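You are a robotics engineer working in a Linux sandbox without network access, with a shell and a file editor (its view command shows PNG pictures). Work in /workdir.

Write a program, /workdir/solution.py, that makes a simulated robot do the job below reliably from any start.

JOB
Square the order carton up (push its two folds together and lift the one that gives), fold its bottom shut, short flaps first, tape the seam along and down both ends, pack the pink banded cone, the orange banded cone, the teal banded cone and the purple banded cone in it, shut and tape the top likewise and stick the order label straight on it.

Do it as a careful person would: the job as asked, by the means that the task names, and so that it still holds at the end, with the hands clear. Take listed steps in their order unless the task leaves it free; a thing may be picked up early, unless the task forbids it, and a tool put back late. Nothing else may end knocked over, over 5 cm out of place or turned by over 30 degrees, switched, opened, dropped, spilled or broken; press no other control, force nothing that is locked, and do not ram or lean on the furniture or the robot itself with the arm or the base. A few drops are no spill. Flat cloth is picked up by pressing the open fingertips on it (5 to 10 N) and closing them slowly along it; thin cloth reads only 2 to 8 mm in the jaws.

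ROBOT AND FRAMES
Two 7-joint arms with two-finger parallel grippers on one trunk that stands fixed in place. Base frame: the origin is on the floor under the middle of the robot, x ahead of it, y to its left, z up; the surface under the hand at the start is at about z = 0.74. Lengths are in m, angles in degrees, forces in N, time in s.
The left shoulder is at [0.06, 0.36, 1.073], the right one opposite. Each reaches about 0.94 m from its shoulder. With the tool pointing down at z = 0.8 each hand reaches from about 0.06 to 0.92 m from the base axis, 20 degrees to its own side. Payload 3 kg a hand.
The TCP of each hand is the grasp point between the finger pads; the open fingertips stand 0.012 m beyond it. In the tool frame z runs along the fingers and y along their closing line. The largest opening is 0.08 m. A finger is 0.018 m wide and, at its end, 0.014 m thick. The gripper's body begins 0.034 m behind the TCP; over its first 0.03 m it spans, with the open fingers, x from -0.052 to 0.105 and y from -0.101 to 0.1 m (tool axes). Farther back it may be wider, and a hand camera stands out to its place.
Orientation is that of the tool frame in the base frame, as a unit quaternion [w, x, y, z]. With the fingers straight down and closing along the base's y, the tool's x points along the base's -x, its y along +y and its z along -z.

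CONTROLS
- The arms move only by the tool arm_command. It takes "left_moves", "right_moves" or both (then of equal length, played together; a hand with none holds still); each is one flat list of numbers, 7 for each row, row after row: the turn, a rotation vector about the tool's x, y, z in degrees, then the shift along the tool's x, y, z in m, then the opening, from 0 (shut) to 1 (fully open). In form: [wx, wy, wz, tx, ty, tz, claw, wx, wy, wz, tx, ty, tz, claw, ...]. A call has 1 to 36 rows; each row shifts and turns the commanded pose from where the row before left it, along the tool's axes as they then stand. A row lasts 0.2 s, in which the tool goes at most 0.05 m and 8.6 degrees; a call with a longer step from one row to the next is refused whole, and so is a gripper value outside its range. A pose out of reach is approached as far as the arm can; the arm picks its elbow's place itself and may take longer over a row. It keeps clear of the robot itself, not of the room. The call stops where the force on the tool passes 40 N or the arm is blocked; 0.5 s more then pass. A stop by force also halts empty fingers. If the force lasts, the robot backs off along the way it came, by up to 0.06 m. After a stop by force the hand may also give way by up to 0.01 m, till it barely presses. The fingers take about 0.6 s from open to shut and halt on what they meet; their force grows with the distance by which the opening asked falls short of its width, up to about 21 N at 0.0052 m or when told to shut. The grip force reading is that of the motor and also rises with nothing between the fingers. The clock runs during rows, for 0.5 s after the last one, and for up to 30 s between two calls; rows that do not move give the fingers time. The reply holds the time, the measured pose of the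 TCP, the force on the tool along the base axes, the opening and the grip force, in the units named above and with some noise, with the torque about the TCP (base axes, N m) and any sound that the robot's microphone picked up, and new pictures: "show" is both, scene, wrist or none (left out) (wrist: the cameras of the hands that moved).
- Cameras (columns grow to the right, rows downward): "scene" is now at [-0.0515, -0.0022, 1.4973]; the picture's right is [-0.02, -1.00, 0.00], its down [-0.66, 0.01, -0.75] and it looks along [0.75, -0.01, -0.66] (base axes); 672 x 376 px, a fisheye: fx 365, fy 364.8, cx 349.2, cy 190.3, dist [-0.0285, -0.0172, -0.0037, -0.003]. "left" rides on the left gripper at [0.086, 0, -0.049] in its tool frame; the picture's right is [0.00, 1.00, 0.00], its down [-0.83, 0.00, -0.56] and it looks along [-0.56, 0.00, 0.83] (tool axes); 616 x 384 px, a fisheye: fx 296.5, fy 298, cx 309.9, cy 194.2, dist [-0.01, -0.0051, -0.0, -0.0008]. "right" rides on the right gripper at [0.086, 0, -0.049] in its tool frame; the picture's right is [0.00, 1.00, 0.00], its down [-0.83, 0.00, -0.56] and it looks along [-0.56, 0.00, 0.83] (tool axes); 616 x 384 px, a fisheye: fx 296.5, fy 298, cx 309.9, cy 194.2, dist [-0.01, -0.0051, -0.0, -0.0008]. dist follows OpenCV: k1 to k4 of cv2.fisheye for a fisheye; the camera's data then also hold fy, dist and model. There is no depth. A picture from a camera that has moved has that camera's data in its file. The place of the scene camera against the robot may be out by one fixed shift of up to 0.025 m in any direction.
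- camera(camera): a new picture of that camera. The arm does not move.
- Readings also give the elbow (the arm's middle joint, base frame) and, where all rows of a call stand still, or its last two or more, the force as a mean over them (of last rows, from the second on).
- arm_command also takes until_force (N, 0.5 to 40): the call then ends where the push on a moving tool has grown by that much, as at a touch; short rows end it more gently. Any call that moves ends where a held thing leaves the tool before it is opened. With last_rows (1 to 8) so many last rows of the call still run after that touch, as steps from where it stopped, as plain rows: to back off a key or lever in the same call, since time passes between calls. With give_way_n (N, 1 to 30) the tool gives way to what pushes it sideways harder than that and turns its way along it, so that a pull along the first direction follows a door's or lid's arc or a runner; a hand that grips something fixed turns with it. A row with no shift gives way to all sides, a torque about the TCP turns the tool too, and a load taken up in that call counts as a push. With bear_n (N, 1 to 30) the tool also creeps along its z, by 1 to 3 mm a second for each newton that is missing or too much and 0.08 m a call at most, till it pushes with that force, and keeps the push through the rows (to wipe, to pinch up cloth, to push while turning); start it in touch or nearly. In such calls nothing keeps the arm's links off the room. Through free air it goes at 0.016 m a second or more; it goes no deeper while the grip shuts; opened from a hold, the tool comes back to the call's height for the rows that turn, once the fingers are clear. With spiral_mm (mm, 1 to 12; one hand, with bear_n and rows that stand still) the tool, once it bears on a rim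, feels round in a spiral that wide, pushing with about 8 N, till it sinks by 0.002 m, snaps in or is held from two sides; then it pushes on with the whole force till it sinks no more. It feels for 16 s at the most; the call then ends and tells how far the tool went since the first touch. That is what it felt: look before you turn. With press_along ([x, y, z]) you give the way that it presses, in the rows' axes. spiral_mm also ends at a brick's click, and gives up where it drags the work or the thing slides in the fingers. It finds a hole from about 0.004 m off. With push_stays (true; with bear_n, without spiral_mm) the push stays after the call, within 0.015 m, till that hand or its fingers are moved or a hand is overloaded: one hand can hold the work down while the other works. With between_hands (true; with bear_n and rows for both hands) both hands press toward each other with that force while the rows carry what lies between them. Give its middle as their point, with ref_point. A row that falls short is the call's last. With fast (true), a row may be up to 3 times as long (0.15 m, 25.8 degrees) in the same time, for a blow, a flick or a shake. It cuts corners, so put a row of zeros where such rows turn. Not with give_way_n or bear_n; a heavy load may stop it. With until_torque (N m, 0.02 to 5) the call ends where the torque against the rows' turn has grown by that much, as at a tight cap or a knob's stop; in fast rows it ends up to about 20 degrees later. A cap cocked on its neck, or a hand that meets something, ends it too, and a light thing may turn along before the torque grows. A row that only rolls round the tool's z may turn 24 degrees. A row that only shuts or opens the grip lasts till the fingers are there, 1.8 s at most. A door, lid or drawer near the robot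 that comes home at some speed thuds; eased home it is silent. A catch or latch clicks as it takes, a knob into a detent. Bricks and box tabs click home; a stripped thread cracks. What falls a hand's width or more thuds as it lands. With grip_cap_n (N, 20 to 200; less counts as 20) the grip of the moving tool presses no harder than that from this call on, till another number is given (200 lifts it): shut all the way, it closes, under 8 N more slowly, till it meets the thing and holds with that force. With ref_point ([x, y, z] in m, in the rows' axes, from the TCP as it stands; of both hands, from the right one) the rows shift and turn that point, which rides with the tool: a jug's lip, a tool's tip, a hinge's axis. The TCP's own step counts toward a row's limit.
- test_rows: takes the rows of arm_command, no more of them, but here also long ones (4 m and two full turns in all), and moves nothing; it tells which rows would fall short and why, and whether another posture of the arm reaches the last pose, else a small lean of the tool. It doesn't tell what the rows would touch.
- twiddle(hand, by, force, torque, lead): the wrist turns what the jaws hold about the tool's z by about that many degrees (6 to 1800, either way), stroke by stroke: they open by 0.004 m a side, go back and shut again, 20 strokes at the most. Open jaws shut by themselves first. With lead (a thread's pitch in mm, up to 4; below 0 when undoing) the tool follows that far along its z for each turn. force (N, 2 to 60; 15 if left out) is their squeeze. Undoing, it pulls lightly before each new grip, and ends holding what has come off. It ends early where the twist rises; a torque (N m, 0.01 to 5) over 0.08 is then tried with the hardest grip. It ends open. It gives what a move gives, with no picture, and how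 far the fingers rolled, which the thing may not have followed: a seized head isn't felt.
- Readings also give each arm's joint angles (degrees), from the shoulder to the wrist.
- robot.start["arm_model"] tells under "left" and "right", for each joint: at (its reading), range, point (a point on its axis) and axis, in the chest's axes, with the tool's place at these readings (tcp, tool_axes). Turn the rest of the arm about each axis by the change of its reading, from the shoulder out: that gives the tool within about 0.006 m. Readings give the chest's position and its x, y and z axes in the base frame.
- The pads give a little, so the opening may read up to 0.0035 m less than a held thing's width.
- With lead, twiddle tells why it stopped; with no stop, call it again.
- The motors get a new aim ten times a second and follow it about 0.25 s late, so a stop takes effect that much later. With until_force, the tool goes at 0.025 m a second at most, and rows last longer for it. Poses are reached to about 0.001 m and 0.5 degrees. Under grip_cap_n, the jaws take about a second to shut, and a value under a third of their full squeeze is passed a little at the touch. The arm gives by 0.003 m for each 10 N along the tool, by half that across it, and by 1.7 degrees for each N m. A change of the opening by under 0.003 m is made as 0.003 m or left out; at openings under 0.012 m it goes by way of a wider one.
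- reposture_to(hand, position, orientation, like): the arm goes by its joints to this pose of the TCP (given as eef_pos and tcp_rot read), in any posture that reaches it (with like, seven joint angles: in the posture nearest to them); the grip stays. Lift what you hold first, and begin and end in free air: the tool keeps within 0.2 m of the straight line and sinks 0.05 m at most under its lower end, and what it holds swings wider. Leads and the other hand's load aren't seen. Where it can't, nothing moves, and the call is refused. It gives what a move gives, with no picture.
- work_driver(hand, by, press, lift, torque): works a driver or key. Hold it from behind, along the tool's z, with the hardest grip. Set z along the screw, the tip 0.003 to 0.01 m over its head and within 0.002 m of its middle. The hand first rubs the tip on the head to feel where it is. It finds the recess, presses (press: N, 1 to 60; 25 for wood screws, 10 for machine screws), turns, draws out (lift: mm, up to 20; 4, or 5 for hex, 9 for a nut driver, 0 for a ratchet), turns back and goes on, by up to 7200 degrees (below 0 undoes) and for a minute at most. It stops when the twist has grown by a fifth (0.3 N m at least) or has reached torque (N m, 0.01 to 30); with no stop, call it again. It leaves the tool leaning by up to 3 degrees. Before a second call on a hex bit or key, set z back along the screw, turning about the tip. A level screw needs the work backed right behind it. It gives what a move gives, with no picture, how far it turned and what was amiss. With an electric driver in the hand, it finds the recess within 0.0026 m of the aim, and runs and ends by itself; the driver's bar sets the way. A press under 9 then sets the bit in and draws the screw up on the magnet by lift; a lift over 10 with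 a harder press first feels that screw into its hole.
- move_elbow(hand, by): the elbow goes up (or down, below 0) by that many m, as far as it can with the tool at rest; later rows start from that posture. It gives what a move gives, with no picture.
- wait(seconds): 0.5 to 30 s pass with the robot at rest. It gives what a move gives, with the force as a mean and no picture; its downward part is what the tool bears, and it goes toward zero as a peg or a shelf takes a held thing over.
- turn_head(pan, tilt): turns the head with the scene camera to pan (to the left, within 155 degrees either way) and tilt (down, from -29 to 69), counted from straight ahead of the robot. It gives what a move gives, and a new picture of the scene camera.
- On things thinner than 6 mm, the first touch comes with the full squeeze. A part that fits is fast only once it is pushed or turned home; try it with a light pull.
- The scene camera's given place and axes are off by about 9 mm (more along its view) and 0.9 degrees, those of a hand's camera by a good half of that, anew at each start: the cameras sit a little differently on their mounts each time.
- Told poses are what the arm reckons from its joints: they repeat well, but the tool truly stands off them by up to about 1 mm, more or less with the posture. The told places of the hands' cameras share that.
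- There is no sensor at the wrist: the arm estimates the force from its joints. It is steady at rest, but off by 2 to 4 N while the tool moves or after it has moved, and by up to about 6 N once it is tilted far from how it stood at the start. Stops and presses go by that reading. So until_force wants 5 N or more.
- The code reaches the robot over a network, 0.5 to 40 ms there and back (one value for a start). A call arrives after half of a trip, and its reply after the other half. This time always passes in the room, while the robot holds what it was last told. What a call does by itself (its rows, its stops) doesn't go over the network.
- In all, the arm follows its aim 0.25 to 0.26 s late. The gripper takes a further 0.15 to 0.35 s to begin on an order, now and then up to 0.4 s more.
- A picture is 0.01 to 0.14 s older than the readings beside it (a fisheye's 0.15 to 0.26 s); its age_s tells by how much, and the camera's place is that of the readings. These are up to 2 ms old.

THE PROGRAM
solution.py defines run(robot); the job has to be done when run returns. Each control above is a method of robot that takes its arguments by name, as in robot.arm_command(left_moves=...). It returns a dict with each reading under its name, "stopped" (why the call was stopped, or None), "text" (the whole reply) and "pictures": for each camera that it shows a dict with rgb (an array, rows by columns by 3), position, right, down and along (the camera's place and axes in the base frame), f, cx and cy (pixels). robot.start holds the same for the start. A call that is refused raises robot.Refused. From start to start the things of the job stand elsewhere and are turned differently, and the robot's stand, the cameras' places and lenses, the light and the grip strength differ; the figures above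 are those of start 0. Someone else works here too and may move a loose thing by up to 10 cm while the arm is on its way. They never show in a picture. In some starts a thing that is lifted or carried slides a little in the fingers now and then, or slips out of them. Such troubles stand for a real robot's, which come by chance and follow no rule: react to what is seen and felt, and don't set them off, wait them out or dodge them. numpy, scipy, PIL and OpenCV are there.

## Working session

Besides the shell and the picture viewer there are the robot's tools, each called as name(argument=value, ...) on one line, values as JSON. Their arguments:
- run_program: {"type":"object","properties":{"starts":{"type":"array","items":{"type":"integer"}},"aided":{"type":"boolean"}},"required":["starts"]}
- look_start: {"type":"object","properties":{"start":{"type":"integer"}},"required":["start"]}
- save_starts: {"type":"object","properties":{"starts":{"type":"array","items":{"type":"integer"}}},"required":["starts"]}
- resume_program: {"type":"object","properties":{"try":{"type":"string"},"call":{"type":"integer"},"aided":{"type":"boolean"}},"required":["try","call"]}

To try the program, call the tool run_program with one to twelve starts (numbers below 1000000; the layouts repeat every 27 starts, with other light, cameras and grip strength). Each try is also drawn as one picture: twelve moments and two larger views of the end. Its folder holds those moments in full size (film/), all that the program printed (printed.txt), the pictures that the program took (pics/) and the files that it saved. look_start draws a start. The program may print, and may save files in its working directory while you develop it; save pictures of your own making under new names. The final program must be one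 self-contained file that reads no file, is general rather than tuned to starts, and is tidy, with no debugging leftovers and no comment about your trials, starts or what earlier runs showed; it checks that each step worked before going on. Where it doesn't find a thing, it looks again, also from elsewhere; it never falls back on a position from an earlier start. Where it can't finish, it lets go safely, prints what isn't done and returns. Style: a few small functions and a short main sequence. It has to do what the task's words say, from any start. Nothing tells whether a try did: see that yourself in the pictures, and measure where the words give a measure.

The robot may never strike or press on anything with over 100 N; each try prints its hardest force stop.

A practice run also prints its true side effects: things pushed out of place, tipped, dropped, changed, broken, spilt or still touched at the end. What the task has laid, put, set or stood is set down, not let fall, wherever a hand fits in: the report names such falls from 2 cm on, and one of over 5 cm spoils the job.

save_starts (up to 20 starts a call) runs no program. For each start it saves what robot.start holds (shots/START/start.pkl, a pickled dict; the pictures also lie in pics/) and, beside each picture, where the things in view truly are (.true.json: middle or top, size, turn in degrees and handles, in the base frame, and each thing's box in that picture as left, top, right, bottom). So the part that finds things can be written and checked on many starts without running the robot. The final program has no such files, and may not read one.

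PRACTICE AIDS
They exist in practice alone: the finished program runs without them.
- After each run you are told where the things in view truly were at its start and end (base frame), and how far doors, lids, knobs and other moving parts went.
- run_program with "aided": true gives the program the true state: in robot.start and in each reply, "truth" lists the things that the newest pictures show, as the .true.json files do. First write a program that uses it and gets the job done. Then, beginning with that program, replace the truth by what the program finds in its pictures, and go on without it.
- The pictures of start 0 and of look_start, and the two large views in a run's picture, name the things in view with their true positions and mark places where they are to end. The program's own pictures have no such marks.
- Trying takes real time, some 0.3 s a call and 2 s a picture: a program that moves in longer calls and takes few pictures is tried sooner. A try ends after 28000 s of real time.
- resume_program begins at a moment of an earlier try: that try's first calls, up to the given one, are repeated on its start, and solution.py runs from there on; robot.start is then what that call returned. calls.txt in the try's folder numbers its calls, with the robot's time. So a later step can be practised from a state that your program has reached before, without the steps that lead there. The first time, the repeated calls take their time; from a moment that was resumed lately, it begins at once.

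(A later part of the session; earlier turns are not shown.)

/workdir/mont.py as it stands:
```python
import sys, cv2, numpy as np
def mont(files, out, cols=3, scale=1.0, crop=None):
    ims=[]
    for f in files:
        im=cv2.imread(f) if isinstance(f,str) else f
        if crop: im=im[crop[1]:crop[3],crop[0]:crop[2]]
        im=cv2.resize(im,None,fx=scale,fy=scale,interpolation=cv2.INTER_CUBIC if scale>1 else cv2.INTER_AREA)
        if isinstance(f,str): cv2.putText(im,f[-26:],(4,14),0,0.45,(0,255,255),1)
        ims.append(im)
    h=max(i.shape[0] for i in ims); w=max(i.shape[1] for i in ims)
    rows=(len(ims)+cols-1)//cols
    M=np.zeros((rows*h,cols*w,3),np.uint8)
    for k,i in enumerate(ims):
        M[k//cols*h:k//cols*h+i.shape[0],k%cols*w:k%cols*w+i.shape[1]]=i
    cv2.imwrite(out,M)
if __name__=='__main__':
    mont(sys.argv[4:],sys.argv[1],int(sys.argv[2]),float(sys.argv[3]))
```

View /workdir/v/a.png

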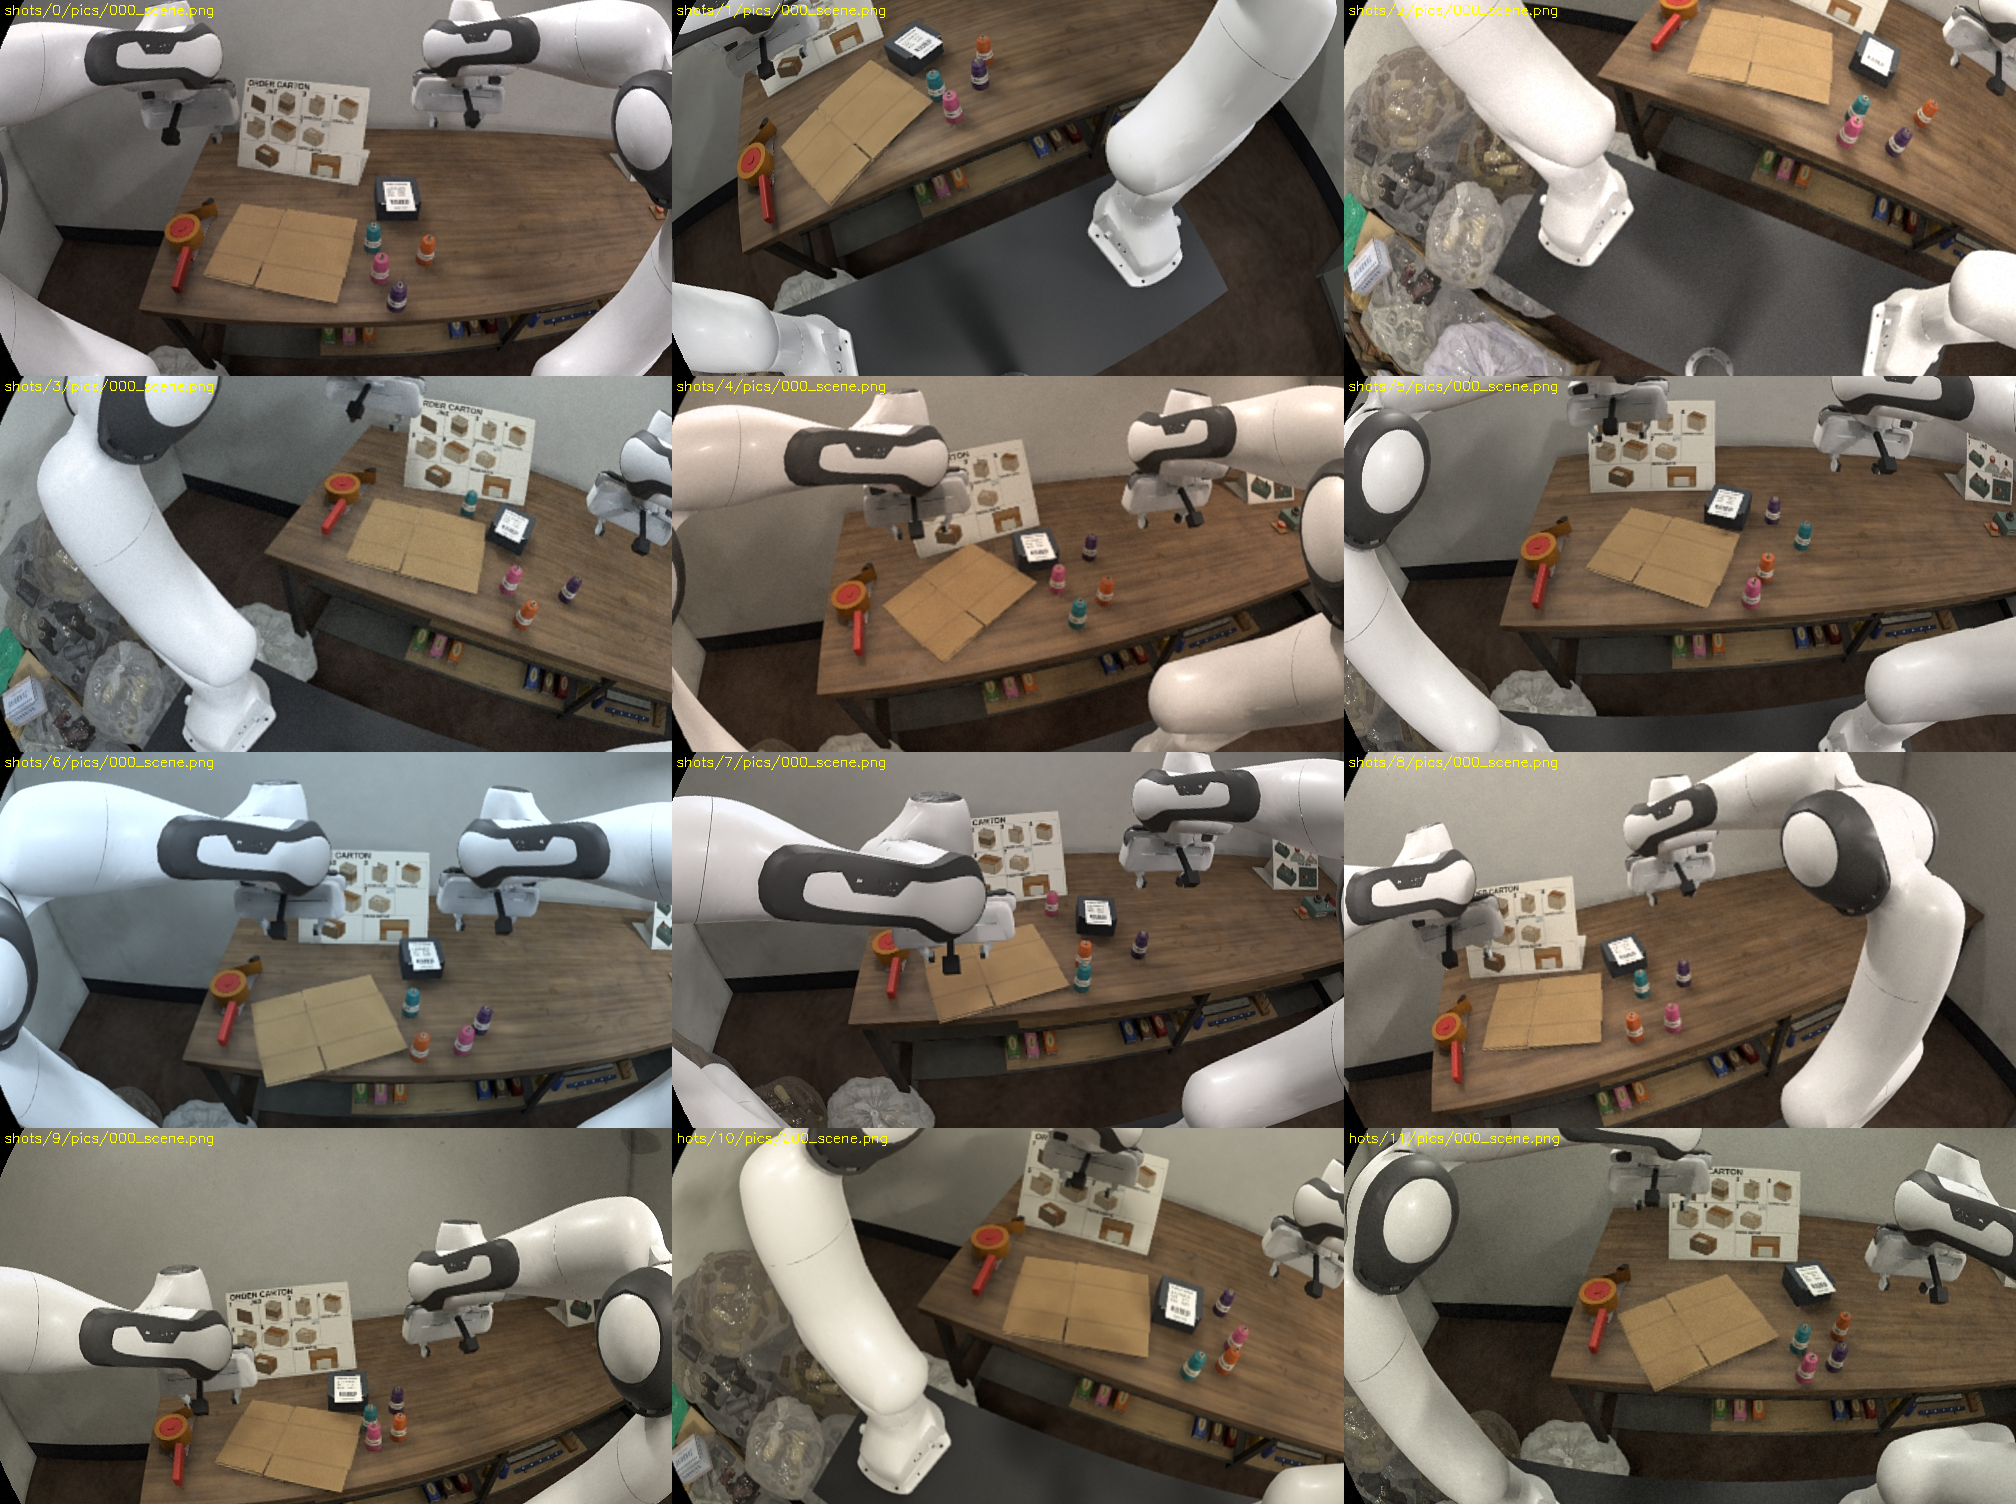

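View /workdir/v/b.png

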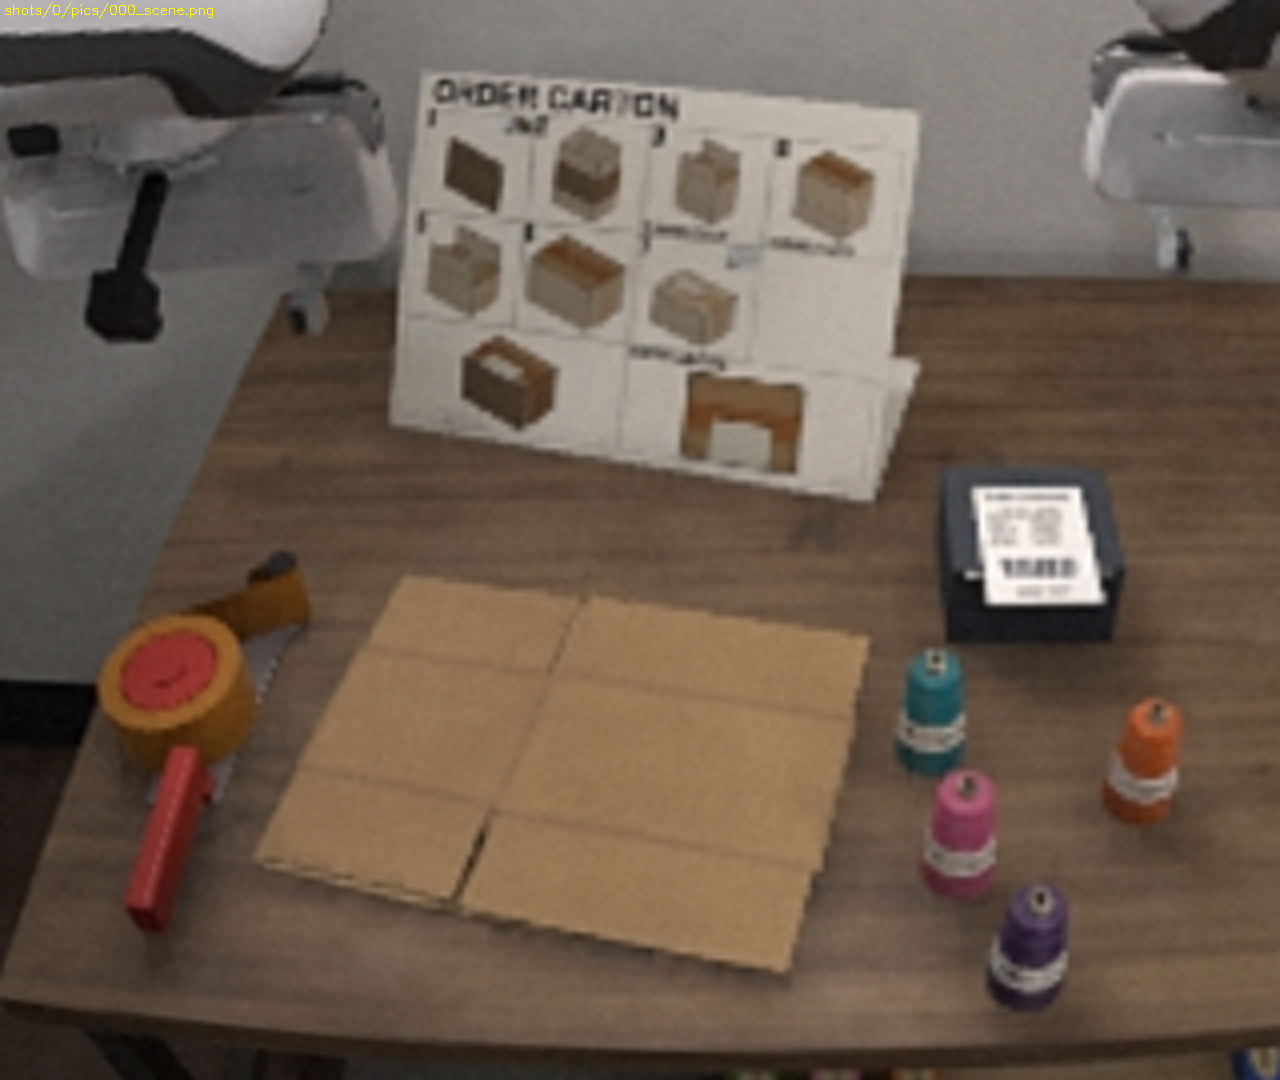

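```bash
cd /workdir; cat > tab.py <<'E'
import json,pickle,numpy as np
T={}
for s in range(27):
    d={}
    for c in ['scene','left','right']:
        for t in json.load(open(f'shots/{s}/pics/000_{c}.true.json'))['things']:
            d[t['name']]=t
    T[s]=d
pickle.dump(T,open('truth0.pkl','wb'))
names=sorted({n for d in T.values() for n in d})
print(names)
for s,d in T.items():
    st=pickle.load(open(f'shots/{s}/start.pkl','rb'))
    def g(n,k='centre'):
        t=d.get(n)
        return '-' if t is None else f"{t.get(k)} {t.get('yaw')}"
    print(s,'in',g('order carton inside','top'),d.get('order carton inside',{}).get('size'),'| gun',g('red tape gun'),'| feed',g('label feeder'),'| lab',g('order label'), '| lw', d.get('order carton left wall',{}).get('now'), st['chest position'])
for s,d in T.items():
    print(s,[ (n[:4],d[n]['centre'][:2]) for n in d if 'cone' in n],[ (n,d[n].get('centre')) for n in d if 'cone' not in n and 'order' not in n and 'gun' not in n and 'feeder' not in n])
for s in range(27):
    st=pickle.load(open(f'shots/{s}/start.pkl','rb'))
    print(s,st['left_eef_pos'],st['left_tcp_rot'],st['right_eef_pos'],st['right_tcp_rot'],st['head pan, tilt'],st['left_joint angles'])
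E
python3 tab.py
```

```text
['label feeder', 'leaflet', 'orange banded cone', 'order carton back bottom flap', 'order carton back top flap', 'order carton back wall', 'order carton front bottom flap', 'order carton front top flap', 'order carton inside', 'order carton left bottom flap', 'order carton left top flap', 'order carton left wall', 'order carton right bottom flap', 'order carton right top flap', 'order carton right wall', 'order label', 'pink banded cone', 'purple banded cone', 'red tape gun', 'teal banded cone']
0 in [0.523, 0.246, 0.818] -102.0 [0.198, 0.138] | gun [0.549, 0.434, 0.769] 1.0 | feed [0.71, -0.153, 0.777] -90.0 | lab [0.684, -0.153, 0.815] -90.0 | lw 2.0 [0.0001, -0.0, 1.073]
1 in [0.47, 0.175, 0.818] -63.0 [0.198, 0.138] | gun [0.524, 0.422, 0.769] 2.0 | feed - | lab [0.674, -0.103, 0.815] -64.0 | lw 2.0 [-0.0002, -0.0001, 1.0731]
2 in [0.525, 0.224, 0.818] -82.0 [0.198, 0.138] | gun [0.615, 0.429, 0.769] -3.0 | feed - | lab [0.659, -0.127, 0.815] -96.0 | lw 2.0 [0.0, -0.0001, 1.0731]
3 in [0.597, 0.216, 0.818] -86.0 [0.198, 0.138] | gun [0.713, 0.419, 0.769] 2.0 | feed - | lab [0.767, -0.092, 0.815] -101.0 | lw 2.0 [-0.0, 0.0001, 1.0729]
4 in [0.559, 0.003, 0.818] -55.0 [0.198, 0.138] | gun [0.638, 0.273, 0.769] 2.0 | feed - | lab [0.716, -0.272, 0.815] -93.0 | lw 2.0 [-0.0002, 0.0001, 1.0732]
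5 in [0.605, 0.129, 0.818] -115.0 [0.198, 0.138] | gun - | feed - | lab [0.737, -0.144, 0.815] -112.0 | lw 2.0 [-0.0, -0.0001, 1.0731]
6 in [0.459, 0.168, 0.819] -70.0 [0.198, 0.138] | gun - | feed - | lab [0.743, -0.155, 0.815] -86.0 | lw 2.0 [0.0001, -0.0001, 1.0731]
7 in [0.584, 0.044, 0.818] -77.0 [0.198, 0.138] | gun - | feed [0.808, -0.359, 0.777] -102.0 | lab [0.783, -0.354, 0.815] -102.0 | lw 2.0 [-0.0, -0.0001, 1.0731]
8 in [0.676, 0.176, 0.819] -104.0 [0.198, 0.138] | gun [0.664, 0.392, 0.769] 2.0 | feed [0.827, -0.198, 0.777] -86.0 | lab [0.801, -0.2, 0.815] -86.0 | lw 2.0 [-0.0001, -0.0003, 1.073]
9 in [0.614, 0.083, 0.818] -116.0 [0.198, 0.138] | gun [0.657, 0.328, 0.769] 2.0 | feed - | lab [0.739, -0.197, 0.815] -101.0 | lw 2.0 [-0.0, 0.0001, 1.073]
10 in [0.455, 0.2, 0.818] -79.0 [0.198, 0.138] | gun - | feed [0.59, -0.106, 0.777] -87.0 | lab [0.564, -0.107, 0.815] -87.0 | lw 2.0 [-0.0001, -0.0, 1.0729]
11 in [0.495, 0.058, 0.819] -60.0 [0.198, 0.138] | gun [0.617, 0.289, 0.769] 0.0 | feed - | lab [0.713, -0.316, 0.815] -71.0 | lw 2.0 [0.0, 0.0001, 1.073]
12 in [0.473, 0.18, 0.818] -94.0 [0.198, 0.138] | gun - | feed [0.635, -0.149, 0.777] -82.0 | lab [0.609, -0.153, 0.815] -82.0 | lw 2.0 [-0.0001, -0.0001, 1.0733]
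13 in [0.549, 0.302, 0.818] -100.0 [0.198, 0.138] | gun - | feed [0.645, -0.065, 0.777] -99.0 | lab [0.619, -0.06, 0.815] -99.0 | lw 2.0 [-0.0001, 0.0001, 1.073]
14 in [0.63, 0.201, 0.818] -79.0 [0.198, 0.138] | gun [0.655, 0.424, 0.769] -6.0 | feed [0.818, -0.111, 0.777] -99.0 | lab [0.793, -0.107, 0.815] -99.0 | lw 2.0 [-0.0, -0.0001, 1.0731]
15 in [0.516, 0.137, 0.818] -88.0 [0.198, 0.138] | gun - | feed [0.636, -0.207, 0.777] -113.0 | lab [0.612, -0.196, 0.815] -113.0 | lw 2.0 [-0.0001, 0.0002, 1.0732]
16 in [0.6, 0.175, 0.818] -90.0 [0.198, 0.138] | gun - | feed - | lab [0.765, -0.175, 0.815] -90.0 | lw 2.0 [0.0, 0.0002, 1.0731]
17 in [0.498, 0.253, 0.818] -103.0 [0.198, 0.138] | gun - | feed - | lab [0.711, -0.159, 0.815] -115.0 | lw 2.0 [0.0, -0.0, 1.0729]
18 in [0.402, 0.271, 0.818] -93.0 [0.198, 0.138] | gun - | feed [0.625, -0.055, 0.777] -85.0 | lab [0.599, -0.057, 0.815] -85.0 | lw 2.0 [0.0001, -0.0001, 1.073]
19 in [0.646, 0.192, 0.818] -97.0 [0.198, 0.138] | gun - | feed - | lab [0.77, -0.173, 0.815] -81.0 | lw 2.0 [-0.0, -0.0, 1.0731]
20 in [0.454, 0.202, 0.818] -76.0 [0.198, 0.138] | gun [0.608, 0.435, 0.769] 3.0 | feed [0.683, -0.109, 0.777] -76.0 | lab [0.658, -0.116, 0.815] -76.0 | lw 2.0 [-0.0001, -0.0, 1.073]
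21 in [0.528, 0.203, 0.819] -77.0 [0.198, 0.138] | gun - | feed [0.719, -0.094, 0.777] -80.0 | lab [0.693, -0.098, 0.815] -80.0 | lw 2.0 [-0.0001, 0.0001, 1.0729]
22 in [0.538, 0.113, 0.818] -88.0 [0.198, 0.138] | gun [0.637, 0.325, 0.769] -3.0 | feed [0.666, -0.231, 0.777] -114.0 | lab [0.642, -0.22, 0.815] -114.0 | lw 2.0 [-0.0001, -0.0002, 1.0732]
23 in [0.404, 0.194, 0.818] -84.0 [0.198, 0.138] | gun [0.577, 0.434, 0.769] 0.0 | feed [0.642, -0.113, 0.777] -112.0 | lab [0.618, -0.103, 0.815] -112.0 | lw 2.0 [0.0001, 0.0, 1.0731]
24 in [0.54, 0.222, 0.818] -91.0 [0.198, 0.138] | gun [0.661, 0.414, 0.769] 1.0 | feed [0.766, -0.14, 0.777] -118.0 | lab [0.743, -0.128, 0.815] -118.0 | lw 2.0 [-0.0, -0.0, 1.0728]
25 in [0.664, 0.194, 0.819] -83.0 [0.198, 0.138] | gun [0.604, 0.407, 0.769] -1.0 | feed [0.754, -0.17, 0.777] -86.0 | lab [0.728, -0.172, 0.815] -86.0 | lw 2.0 [0.0001, -0.0001, 1.0732]
26 in [0.473, 0.186, 0.818] -118.0 [0.198, 0.138] | gun - | feed [0.67, -0.054, 0.777] -93.0 | lab [0.644, -0.053, 0.815] -93.0 | lw 2.0 [0.0001, -0.0002, 1.0731]
0 [('pink', [0.464, -0.086]), ('oran', [0.514, -0.206]), ('teal', [0.559, -0.075]), ('purp', [0.384, -0.12])] []
1 [('pink', [0.445, -0.119]), ('oran', [0.586, -0.254]), ('teal', [0.525, -0.105]), ('purp', [0.512, -0.213])] []
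2 [('pink', [0.403, -0.099]), ('oran', [0.569, -0.296]), ('teal', [0.474, -0.107]), ('purp', [0.438, -0.224])] []
3 [('pink', [0.589, -0.119]), ('oran', [0.497, -0.173]), ('teal', [0.84, 0.046]), ('purp', [0.631, -0.298])] []
4 [('pink', [0.603, -0.298]), ('oran', [0.528, -0.409]), ('teal', [0.474, -0.309]), ('purp', [0.708, -0.437])] []
5 [('pink', [0.436, -0.171]), ('oran', [0.512, -0.219]), ('teal', [0.622, -0.351]), ('purp', [0.731, -0.286])] []
6 [('pink', [0.464, -0.232]), ('oran', [0.449, -0.121]), ('teal', [0.589, -0.11]), ('purp', [0.527, -0.293])] []
7 [('pink', [0.88, -0.23]), ('oran', [0.635, -0.274]), ('teal', [0.554, -0.25]), ('purp', [0.653, -0.453])] []
8 [('pink', [0.517, -0.244]), ('oran', [0.525, -0.142]), ('teal', [0.671, -0.208]), ('purp', [0.667, -0.336])] []
9 [('pink', [0.563, -0.225]), ('oran', [0.577, -0.301]), ('teal', [0.631, -0.235]), ('purp', [0.681, -0.331])] []
10 [('pink', [0.542, -0.283]), ('oran', [0.469, -0.262]), ('teal', [0.419, -0.171]), ('purp', [0.653, -0.239])] [('leaflet', [0.865, 0.222, 0.873])]
11 [('pink', [0.427, -0.252]), ('oran', [0.565, -0.37]), ('teal', [0.516, -0.248]), ('purp', [0.46, -0.337])] []
12 [('pink', [0.499, -0.146]), ('oran', [0.355, -0.334]), ('teal', [0.395, -0.179]), ('purp', [0.484, -0.325])] [('leaflet', [0.799, 0.23, 0.873])]
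13 [('pink', [0.393, -0.251]), ('oran', [0.414, -0.073]), ('teal', [0.513, -0.015]), ('purp', [0.552, -0.255])] []
14 [('pink', [0.506, -0.135]), ('oran', [0.681, -0.1]), ('teal', [0.743, -0.256]), ('purp', [0.606, -0.114])] []
15 [('pink', [0.478, -0.234]), ('oran', [0.562, -0.394]), ('teal', [0.733, -0.346]), ('purp', [0.771, -0.168])] []
16 [('pink', [0.682, -0.276]), ('oran', [0.563, -0.308]), ('teal', [0.482, -0.264]), ('purp', [0.495, -0.177])] []
17 [('pink', [0.471, -0.115]), ('oran', [0.595, -0.182]), ('teal', [0.622, -0.306]), ('purp', [0.429, -0.214])] []
18 [('pink', [0.455, -0.083]), ('oran', [0.583, -0.242]), ('teal', [0.364, -0.031]), ('purp', [0.369, -0.171])] []
19 [('pink', [0.559, -0.261]), ('oran', [0.577, -0.172]), ('teal', [0.856, -0.019]), ('purp', [0.722, -0.284])] []
20 [('pink', [0.502, -0.121]), ('oran', [0.49, -0.202]), ('teal', [0.394, -0.083]), ('purp', [0.563, -0.231])] [('leaflet', [0.95, 0.033, 0.873])]
21 [('pink', [0.405, -0.046]), ('oran', [0.43, -0.168]), ('teal', [0.486, -0.083]), ('purp', [0.667, -0.254])] []
22 [('pink', [0.479, -0.284]), ('oran', [0.443, -0.189]), ('teal', [0.77, 0.071]), ('purp', [0.43, -0.1])] []
23 [('pink', [0.34, -0.103]), ('oran', [0.503, -0.168]), ('teal', [0.644, 0.068]), ('purp', [0.49, -0.287])] []
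24 [('pink', [0.588, -0.173]), ('oran', [0.495, -0.178]), ('teal', [0.559, -0.099]), ('purp', [0.613, -0.252])] []
25 [('pink', [0.498, 0.127]), ('oran', [0.472, -0.096]), ('teal', [0.591, -0.223]), ('purp', [0.491, -0.242])] []
26 [('pink', [0.331, -0.175]), ('oran', [0.42, -0.236]), ('teal', [0.349, -0.082]), ('purp', [0.438, -0.152])] []
0 [0.5392, 0.2944, 1.1126] [0.0, 0.0, 1.0, -0.001] [0.6289, -0.2475, 1.0857] [0.0, 0.001, 1.0, 0.0] [-1.1, 41.3] [2.8, -12.7, 4.6, 126.5, 1.2, 66.2, 6.8]
1 [0.5235, 0.1783, 1.0404] [0.0, 0.0, 1.0, 0.0] [0.5906, -0.3093, 1.1092] [0.0, 0.0, 1.0, 0.0] [-24.6, 65.0] [15.8, -6.5, 5.5, 130.9, 0.7, 55.6, 20.9]
2 [0.5677, 0.239, 1.068] [-0.001, 0.0, 1.0, 0.0] [0.4666, -0.2734, 1.0541] [0.0, 0.0, 1.0, 0.0] [23.2, 67.7] [6.1, -4.1, 7.2, 123.8, 0.6, 60.3, 12.9]
3 [0.5915, 0.2829, 1.1178] [0.0, 0.0, 1.0, 0.0] [0.5145, -0.2708, 1.0852] [0.0, 0.0, 1.0, 0.0] [25.0, 49.6] [5.4, -3.7, 2.8, 115.9, 0.2, 67.8, 8.1]
4 [0.5377, 0.0269, 1.0637] [-0.001, -0.002, 1.0, 0.0] [0.4514, -0.4594, 1.0686] [0.0, 0.0, 1.0, 0.0] [-14.3, 43.0] [27.6, 6.4, 7.5, 111.6, -0.9, 62.1, 35.7]
5 [0.605, 0.1086, 1.1234] [0.0, 0.0, 1.0, 0.0] [0.4767, -0.3535, 1.1221] [0.0, 0.0, 1.0, 0.0] [-3.2, 49.2] [20.4, 7.3, 4.7, 101.5, -0.6, 71.1, 25.2]
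6 [0.5047, 0.1546, 1.0855] [0.0, 0.0, 1.0, 0.0] [0.531, -0.2192, 1.0849] [0.0, 0.0, 1.0, 0.0] [2.7, 38.9] [18.4, -10.5, 6.1, 128.3, 1.2, 62.2, 23.8]
7 [0.4077, 0.0445, 1.0461] [0.0, -0.001, 1.0, 0.0] [0.5107, -0.3725, 1.1037] [0.0, 0.0, 1.0, 0.0] [-6.7, 42.5] [34.9, -11.7, 7.1, 135.6, 1.7, 56.1, 41.0]
8 [0.5488, 0.1818, 1.0967] [-0.001, 0.0, 1.0, 0.0] [0.6257, -0.2956, 1.0758] [0.0, 0.0, 1.0, 0.0] [-23.7, 37.1] [14.7, -5.8, 5.1, 121.4, 0.6, 64.5, 19.6]
9 [0.5069, 0.1334, 1.0387] [0.0, 0.0, 1.0, 0.0] [0.5266, -0.3704, 1.0712] [0.0, 0.001, 1.0, 0.0] [-13.6, 29.6] [21.8, -5.8, 5.0, 130.4, 0.6, 55.4, 26.4]
10 [0.5911, 0.179, 1.044] [0.0, 0.0, 1.0, 0.0] [0.505, -0.2936, 1.0566] [-0.001, 0.002, 1.0, 0.001] [23.3, 54.0] [12.5, 3.8, 6.4, 118.0, -0.5, 58.2, 19.2]
11 [0.5986, 0.0976, 1.1006] [0.0, 0.0, 1.0, 0.0] [0.4016, -0.3713, 1.09] [0.0, 0.0, 1.0, 0.0] [2.7, 47.5] [20.7, 7.8, 5.6, 104.2, -0.8, 68.1, 26.5]
12 [0.6254, 0.1266, 1.121] [-0.001, 0.0, 1.0, 0.0] [0.507, -0.3103, 1.1189] [0.0, 0.001, 1.0, 0.0] [1.7, 55.0] [17.9, 9.6, 4.9, 98.9, -0.8, 71.7, 23.0]
13 [0.5844, 0.2306, 1.0377] [0.001, -0.001, 1.0, -0.001] [0.6303, -0.1907, 1.0506] [0.0, 0.0, 1.0, 0.0] [11.2, 38.0] [9.0, 0.7, 4.9, 122.9, 0.0, 56.4, 13.9]
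14 [0.6237, 0.3114, 1.0536] [0.0, -0.001, 1.0, 0.0] [0.6338, -0.2935, 1.0922] [0.0, -0.001, 1.0, 0.0] [21.4, 46.4] [5.4, 4.0, -0.4, 116.2, 0.1, 59.8, 5.0]
15 [0.4793, 0.0746, 1.0477] [0.0, 0.0, 1.0, 0.0] [0.4159, -0.3369, 1.0241] [0.001, 0.0, 1.0, 0.0] [-20.8, 53.0] [29.2, -5.4, 5.0, 128.5, 0.6, 56.9, 33.8]
16 [0.6093, 0.1429, 1.0464] [-0.001, 0.001, 1.0, 0.0] [0.4616, -0.2744, 1.1198] [0.0, 0.002, 1.0, 0.0] [-4.8, 36.5] [17.7, 8.6, 4.1, 111.3, -0.6, 60.2, 21.9]
17 [0.6036, 0.2122, 1.0238] [0.0, 0.0, 1.0, 0.0] [0.5122, -0.2363, 1.0825] [0.0, 0.0, 1.0, 0.0] [15.9, 56.4] [10.5, 5.4, 4.8, 119.0, -0.6, 55.6, 15.6]
18 [0.4799, 0.2299, 1.0634] [0.001, 0.001, 1.0, 0.0] [0.6551, -0.1667, 1.05] [0.0, 0.001, 1.0, 0.0] [11.2, 50.8] [9.0, -18.2, 7.8, 139.3, 2.9, 58.7, 14.8]
19 [0.5052, 0.1525, 1.0261] [0.0, 0.0, 1.0, 0.0] [0.4592, -0.2887, 1.0266] [0.001, 0.001, 1.0, 0.001] [14.9, 51.8] [19.9, -6.5, 5.1, 133.2, 0.7, 53.3, 24.4]
20 [0.6592, 0.1861, 1.0762] [0.0, 0.0, 1.0, 0.001] [0.5894, -0.3437, 1.0184] [0.0, 0.0, 1.0, 0.0] [-7.1, 58.6] [11.1, 13.0, 5.6, 100.7, -1.5, 66.4, 17.2]
21 [0.5306, 0.203, 1.1276] [0.0, 0.0, 1.0, 0.0] [0.5864, -0.3178, 1.1032] [0.0, 0.0, 1.0, 0.0] [5.5, 50.8] [11.8, -11.1, 6.3, 122.5, 1.3, 68.5, 17.4]
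22 [0.4904, 0.1842, 1.1062] [0.0, 0.0, 1.0, 0.001] [0.4979, -0.2443, 1.0814] [0.0, 0.0, 1.0, 0.0] [8.7, 52.1] [12.6, -15.9, 8.9, 130.5, 2.6, 65.2, 20.1]
23 [0.4927, 0.2481, 1.1257] [0.001, 0.0, 1.0, -0.001] [0.6083, -0.2369, 1.1251] [0.0, 0.0, 1.0, 0.0] [-1.2, 51.8] [6.6, -19.8, 7.1, 131.4, 2.7, 68.2, 12.3]
24 [0.5643, 0.282, 1.0608] [0.0, 0.0, 1.0, 0.0] [0.5831, -0.2475, 1.1029] [0.0, -0.001, 1.0, -0.001] [1.4, 50.6] [5.5, -5.7, 3.3, 126.7, 0.4, 58.9, 8.5]
25 [0.5062, 0.2054, 1.0695] [0.0, -0.001, 1.0, 0.0] [0.6414, -0.2491, 1.0918] [0.0, 0.0, 1.0, 0.0] [19.5, 54.0] [11.2, -12.8, 7.6, 133.0, 2.0, 59.7, 17.7]
26 [0.5107, 0.1867, 1.0885] [0.0, -0.001, 1.0, 0.0] [0.5754, -0.239, 1.1153] [0.001, 0.001, 1.0, 0.001] [13.7, 36.9] [14.9, -11.9, 5.8, 129.3, 1.4, 62.5, 20.1]
```

```bash
cd /workdir; python3 -c "
from mont import *
mont(['shots/%d/pics/000_scene.png'%i for i in range(12,27)],'v/a.png',3,1.0)
mont(['shots/%d/pics/000_left.png'%i for i in range(0,12)],'v/b.png',3,1.0)
"
```

```text
(no output)
```

View /workdir/v/a.png

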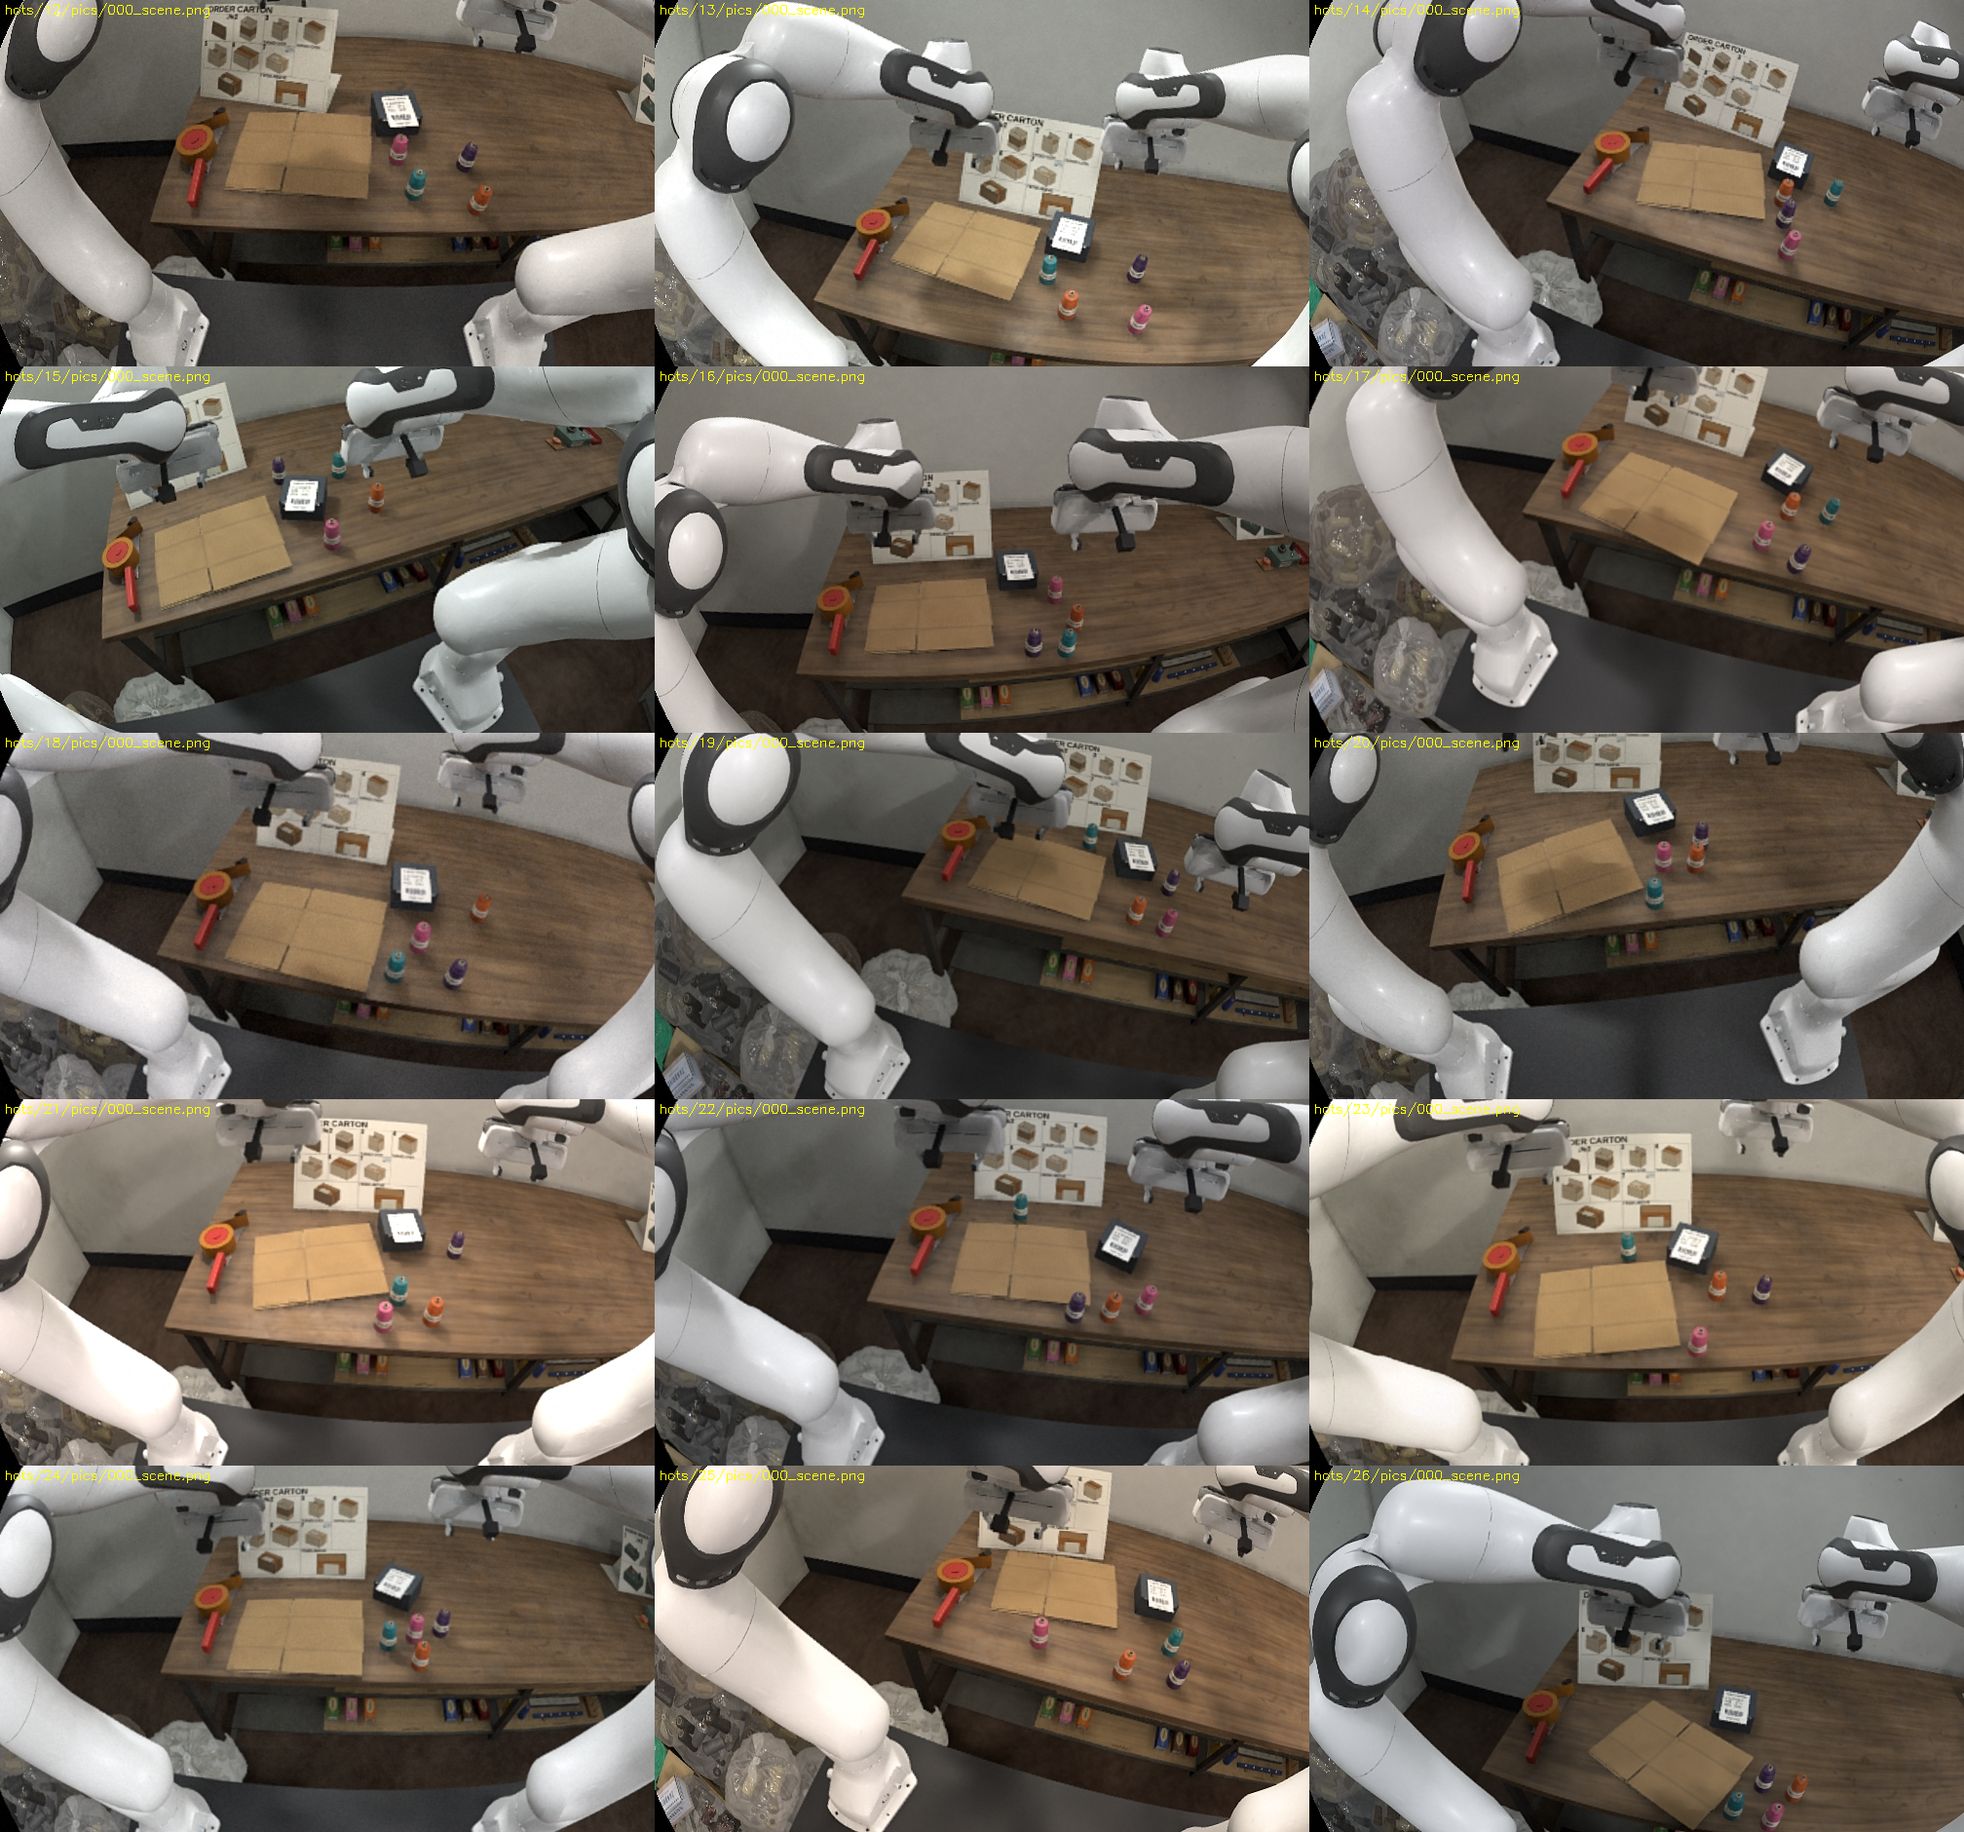

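```bash
cd /workdir; mkdir -p dev; cat > dev/base.py <<'E'
import numpy as np, cv2, json, pickle, time
from scipy.spatial.transform import Rotation as Rot
np.set_printoptions(precision=4, suppress=True, linewidth=200)
A = lambda *a: np.array(a, float)
X, Y, Z = np.eye(3)
def unit(v):
    v = np.asarray(v, float); return v / np.linalg.norm(v)
def rot(axis, deg): return Rot.from_rotvec(unit(axis) * np.radians(deg)).as_matrix()
def frame(z, x):
    z = unit(z); x = unit(np.asarray(x, float) - z * np.dot(x, z)); return np.column_stack([x, np.cross(z, x), z])
DOWN = frame(-Z, -X)
def q2R(q): return Rot.from_quat([q[1], q[2], q[3], q[0]]).as_matrix()
def R2q(R):
    q = Rot.from_matrix(R).as_quat(); return [float(q[3]), float(q[0]), float(q[1]), float(q[2])]
CAMP = A(0.086, 0, -0.049)
CAMR = np.column_stack([A(0, 1, 0), unit(A(-0.8268, 0, -0.5625)), unit(A(-0.5625, 0, 0.8268))])
def look_pose(eye, target, down):
    a = unit(np.asarray(target) - eye); d = unit(np.asarray(down, float) - a * np.dot(down, a)); r = np.cross(d, a)
    R = np.column_stack([r, d, a]) @ CAMR.T
    return np.asarray(eye) - R @ CAMP, R
class Bot:
    def __init__(s, robot):
        s.r = robot; s.last = robot.start; s.claw = {h: min(1, robot.start[h + '_opening'] / 0.08) for h in ('left', 'right')}
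        s.truth = {}; s.n = 0; s.take(robot.start)
    def take(s, rep):
        if 'left_eef_pos' in rep: s.last = rep
        for t in rep.get('truth') or []:
            if isinstance(t, dict): s.truth[t['name']] = t
        return rep
    def pose(s, h): return np.array(s.last[h + '_eef_pos']), q2R(s.last[h + '_tcp_rot'])
    def force(s, h): return np.array(s.last[h + '_force'])
    def rows(s, h, path):
        p, R = s.pose(h); out = []
        for (q, Q, c) in path:
            out.append(list(np.degrees(Rot.from_matrix(R.T @ Q).as_rotvec())) + list(R.T @ (q - p)) + [c]); p, R = q, Q
        return out
    def interp(s, hands, step=0.045, turn=8):
        """hands: {h: [(p,R[,claw]), ...]} of equal length"""
        cur = {h: (*s.pose(h), s.claw[h]) for h in hands}; out = {h: [] for h in hands}
        for k in range(len(next(iter(hands.values())))):
            n = 1; tg = {}
            for h in hands:
                w = hands[h][k]; p, R, c = cur[h]
                q = p if w[0] is None else np.asarray(w[0], float); Q = R if len(w) < 2 or w[1] is None else w[1]; cc = w[2] if len(w) > 2 else c
                rv = Rot.from_matrix(R.T @ Q).as_rotvec(); tg[h] = (q, Q, cc, rv)
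                n = max(n, int(np.ceil(np.linalg.norm(q - p) / step - 1e-6)), int(np.ceil(np.degrees(np.linalg.norm(rv)) / turn - 1e-6)))
            for h in hands:
                p, R, c = cur[h]; q, Q, cc, rv = tg[h]
                for i in range(1, n + 1): out[h].append((p + (q - p) * i / n, R @ Rot.from_rotvec(rv * i / n).as_matrix(), cc))
                cur[h] = (q, Q, cc)
        return out
    def go(s, step=0.045, turn=8, show=None, left=None, right=None, **kw):
        hands = {h: w for h, w in (('left', left), ('right', right)) if w is not None}
        hands = {h: (w if isinstance(w, list) else [w]) for h, w in hands.items()}
        paths = s.interp(hands, step, turn); n = len(next(iter(paths.values())))
        for i in range(0, n, 36):
            a = {h + '_moves': [float(v) for r in s.rows(h, paths[h][i:i + 36]) for v in r] for h in hands}
            if show and i + 36 >= n: a['show'] = show
            rep = s.take(s.r.arm_command(**a, **kw))
            for h in hands: s.claw[h] = paths[h][min(n, i + 36) - 1][2]
            if rep['stopped']: break
        for h in hands:
            p, R = s.pose(h); q, Q, _ = paths[h][-1]
            print(f"[{rep['clock']:.1f}] {h[0]} p{p} e{(p-q)*1000} a{np.degrees(np.linalg.norm(Rot.from_matrix(R.T@Q).as_rotvec())):.1f} F{s.force(h)} o{rep[h+'_opening']} g{rep[h+'_finger_force']} q{rep[h+'_joint angles']}", rep['stopped'] or '', [l for l in rep['text'].split('\n') if 'sound' in l or 'heard' in l] or '')
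        return rep
    def mv(s, h, *w, **kw): return s.go(**{h: tuple(w)}, **kw)
    def pic(s, c, name=None):
        rep = s.take(s.r.camera(camera=c)); p = rep['pictures'][c]
        if name: pickle.dump(p, open(name + '.pkl', 'wb'))
        return p
    def tr(s, key=''):
        for n, t in s.truth.items():
            if key in n: print('   T', {k: v for k, v in t.items() if k not in ('box', 'moves', 'shut_open')})
E
cat > mk.sh <<'E'
#!/bin/bash
cat "$@" > /workdir/solution.py
python3 -m py_compile /workdir/solution.py
E
chmod +x mk.sh
cat > dev/e1.py <<'E'
def run(robot):
    b = Bot(robot)
    print(robot.start.keys()); print(robot.start.get('truth'))
    b.go(right=(A(.45,-.35,1.1),DOWN))
    # card
    for eye,tg in [((.62,.13,1.03),(.93,.13,.87)),((.76,.2,.99),(.93,.2,.91)),((.76,.04,.99),(.92,.04,.91))]:
        p,R=look_pose(A(*eye),A(*tg),-Z)
        print(p,R)
        try:
            r=robot.test_rows(left_moves=[float(v) for r in b.rows('left',[(p,R,1)]) for v in r]); print(r['text'])
        except Exception as e: print(e)
    for eye,tg in [((.60,.13,1.08),(.93,.13,.87)),((.70,.19,1.05),(.93,.19,.89)),((.70,.07,1.05),(.93,.07,.89))]:
        p,R=look_pose(A(*eye),A(*tg),X+Z)
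        r=b.mv('left',p,R,show='wrist')
    print(r['text'])
    for eye,tg,d in [((.55,.43,1.05),(.56,.43,.77),X),((.64,.43,.95),(.65,.43,.77),X),((.48,.43,.96),(.49,.43,.77),X),((.55,.15,1.1),(.55,.15,.74),X)]:
        p,R=look_pose(A(*eye),A(*tg),d)
        r=b.mv('left',p,R,show='both')
    b.tr()
E
./mk.sh dev/base.py dev/e1.py
```

```text
(no output)
```

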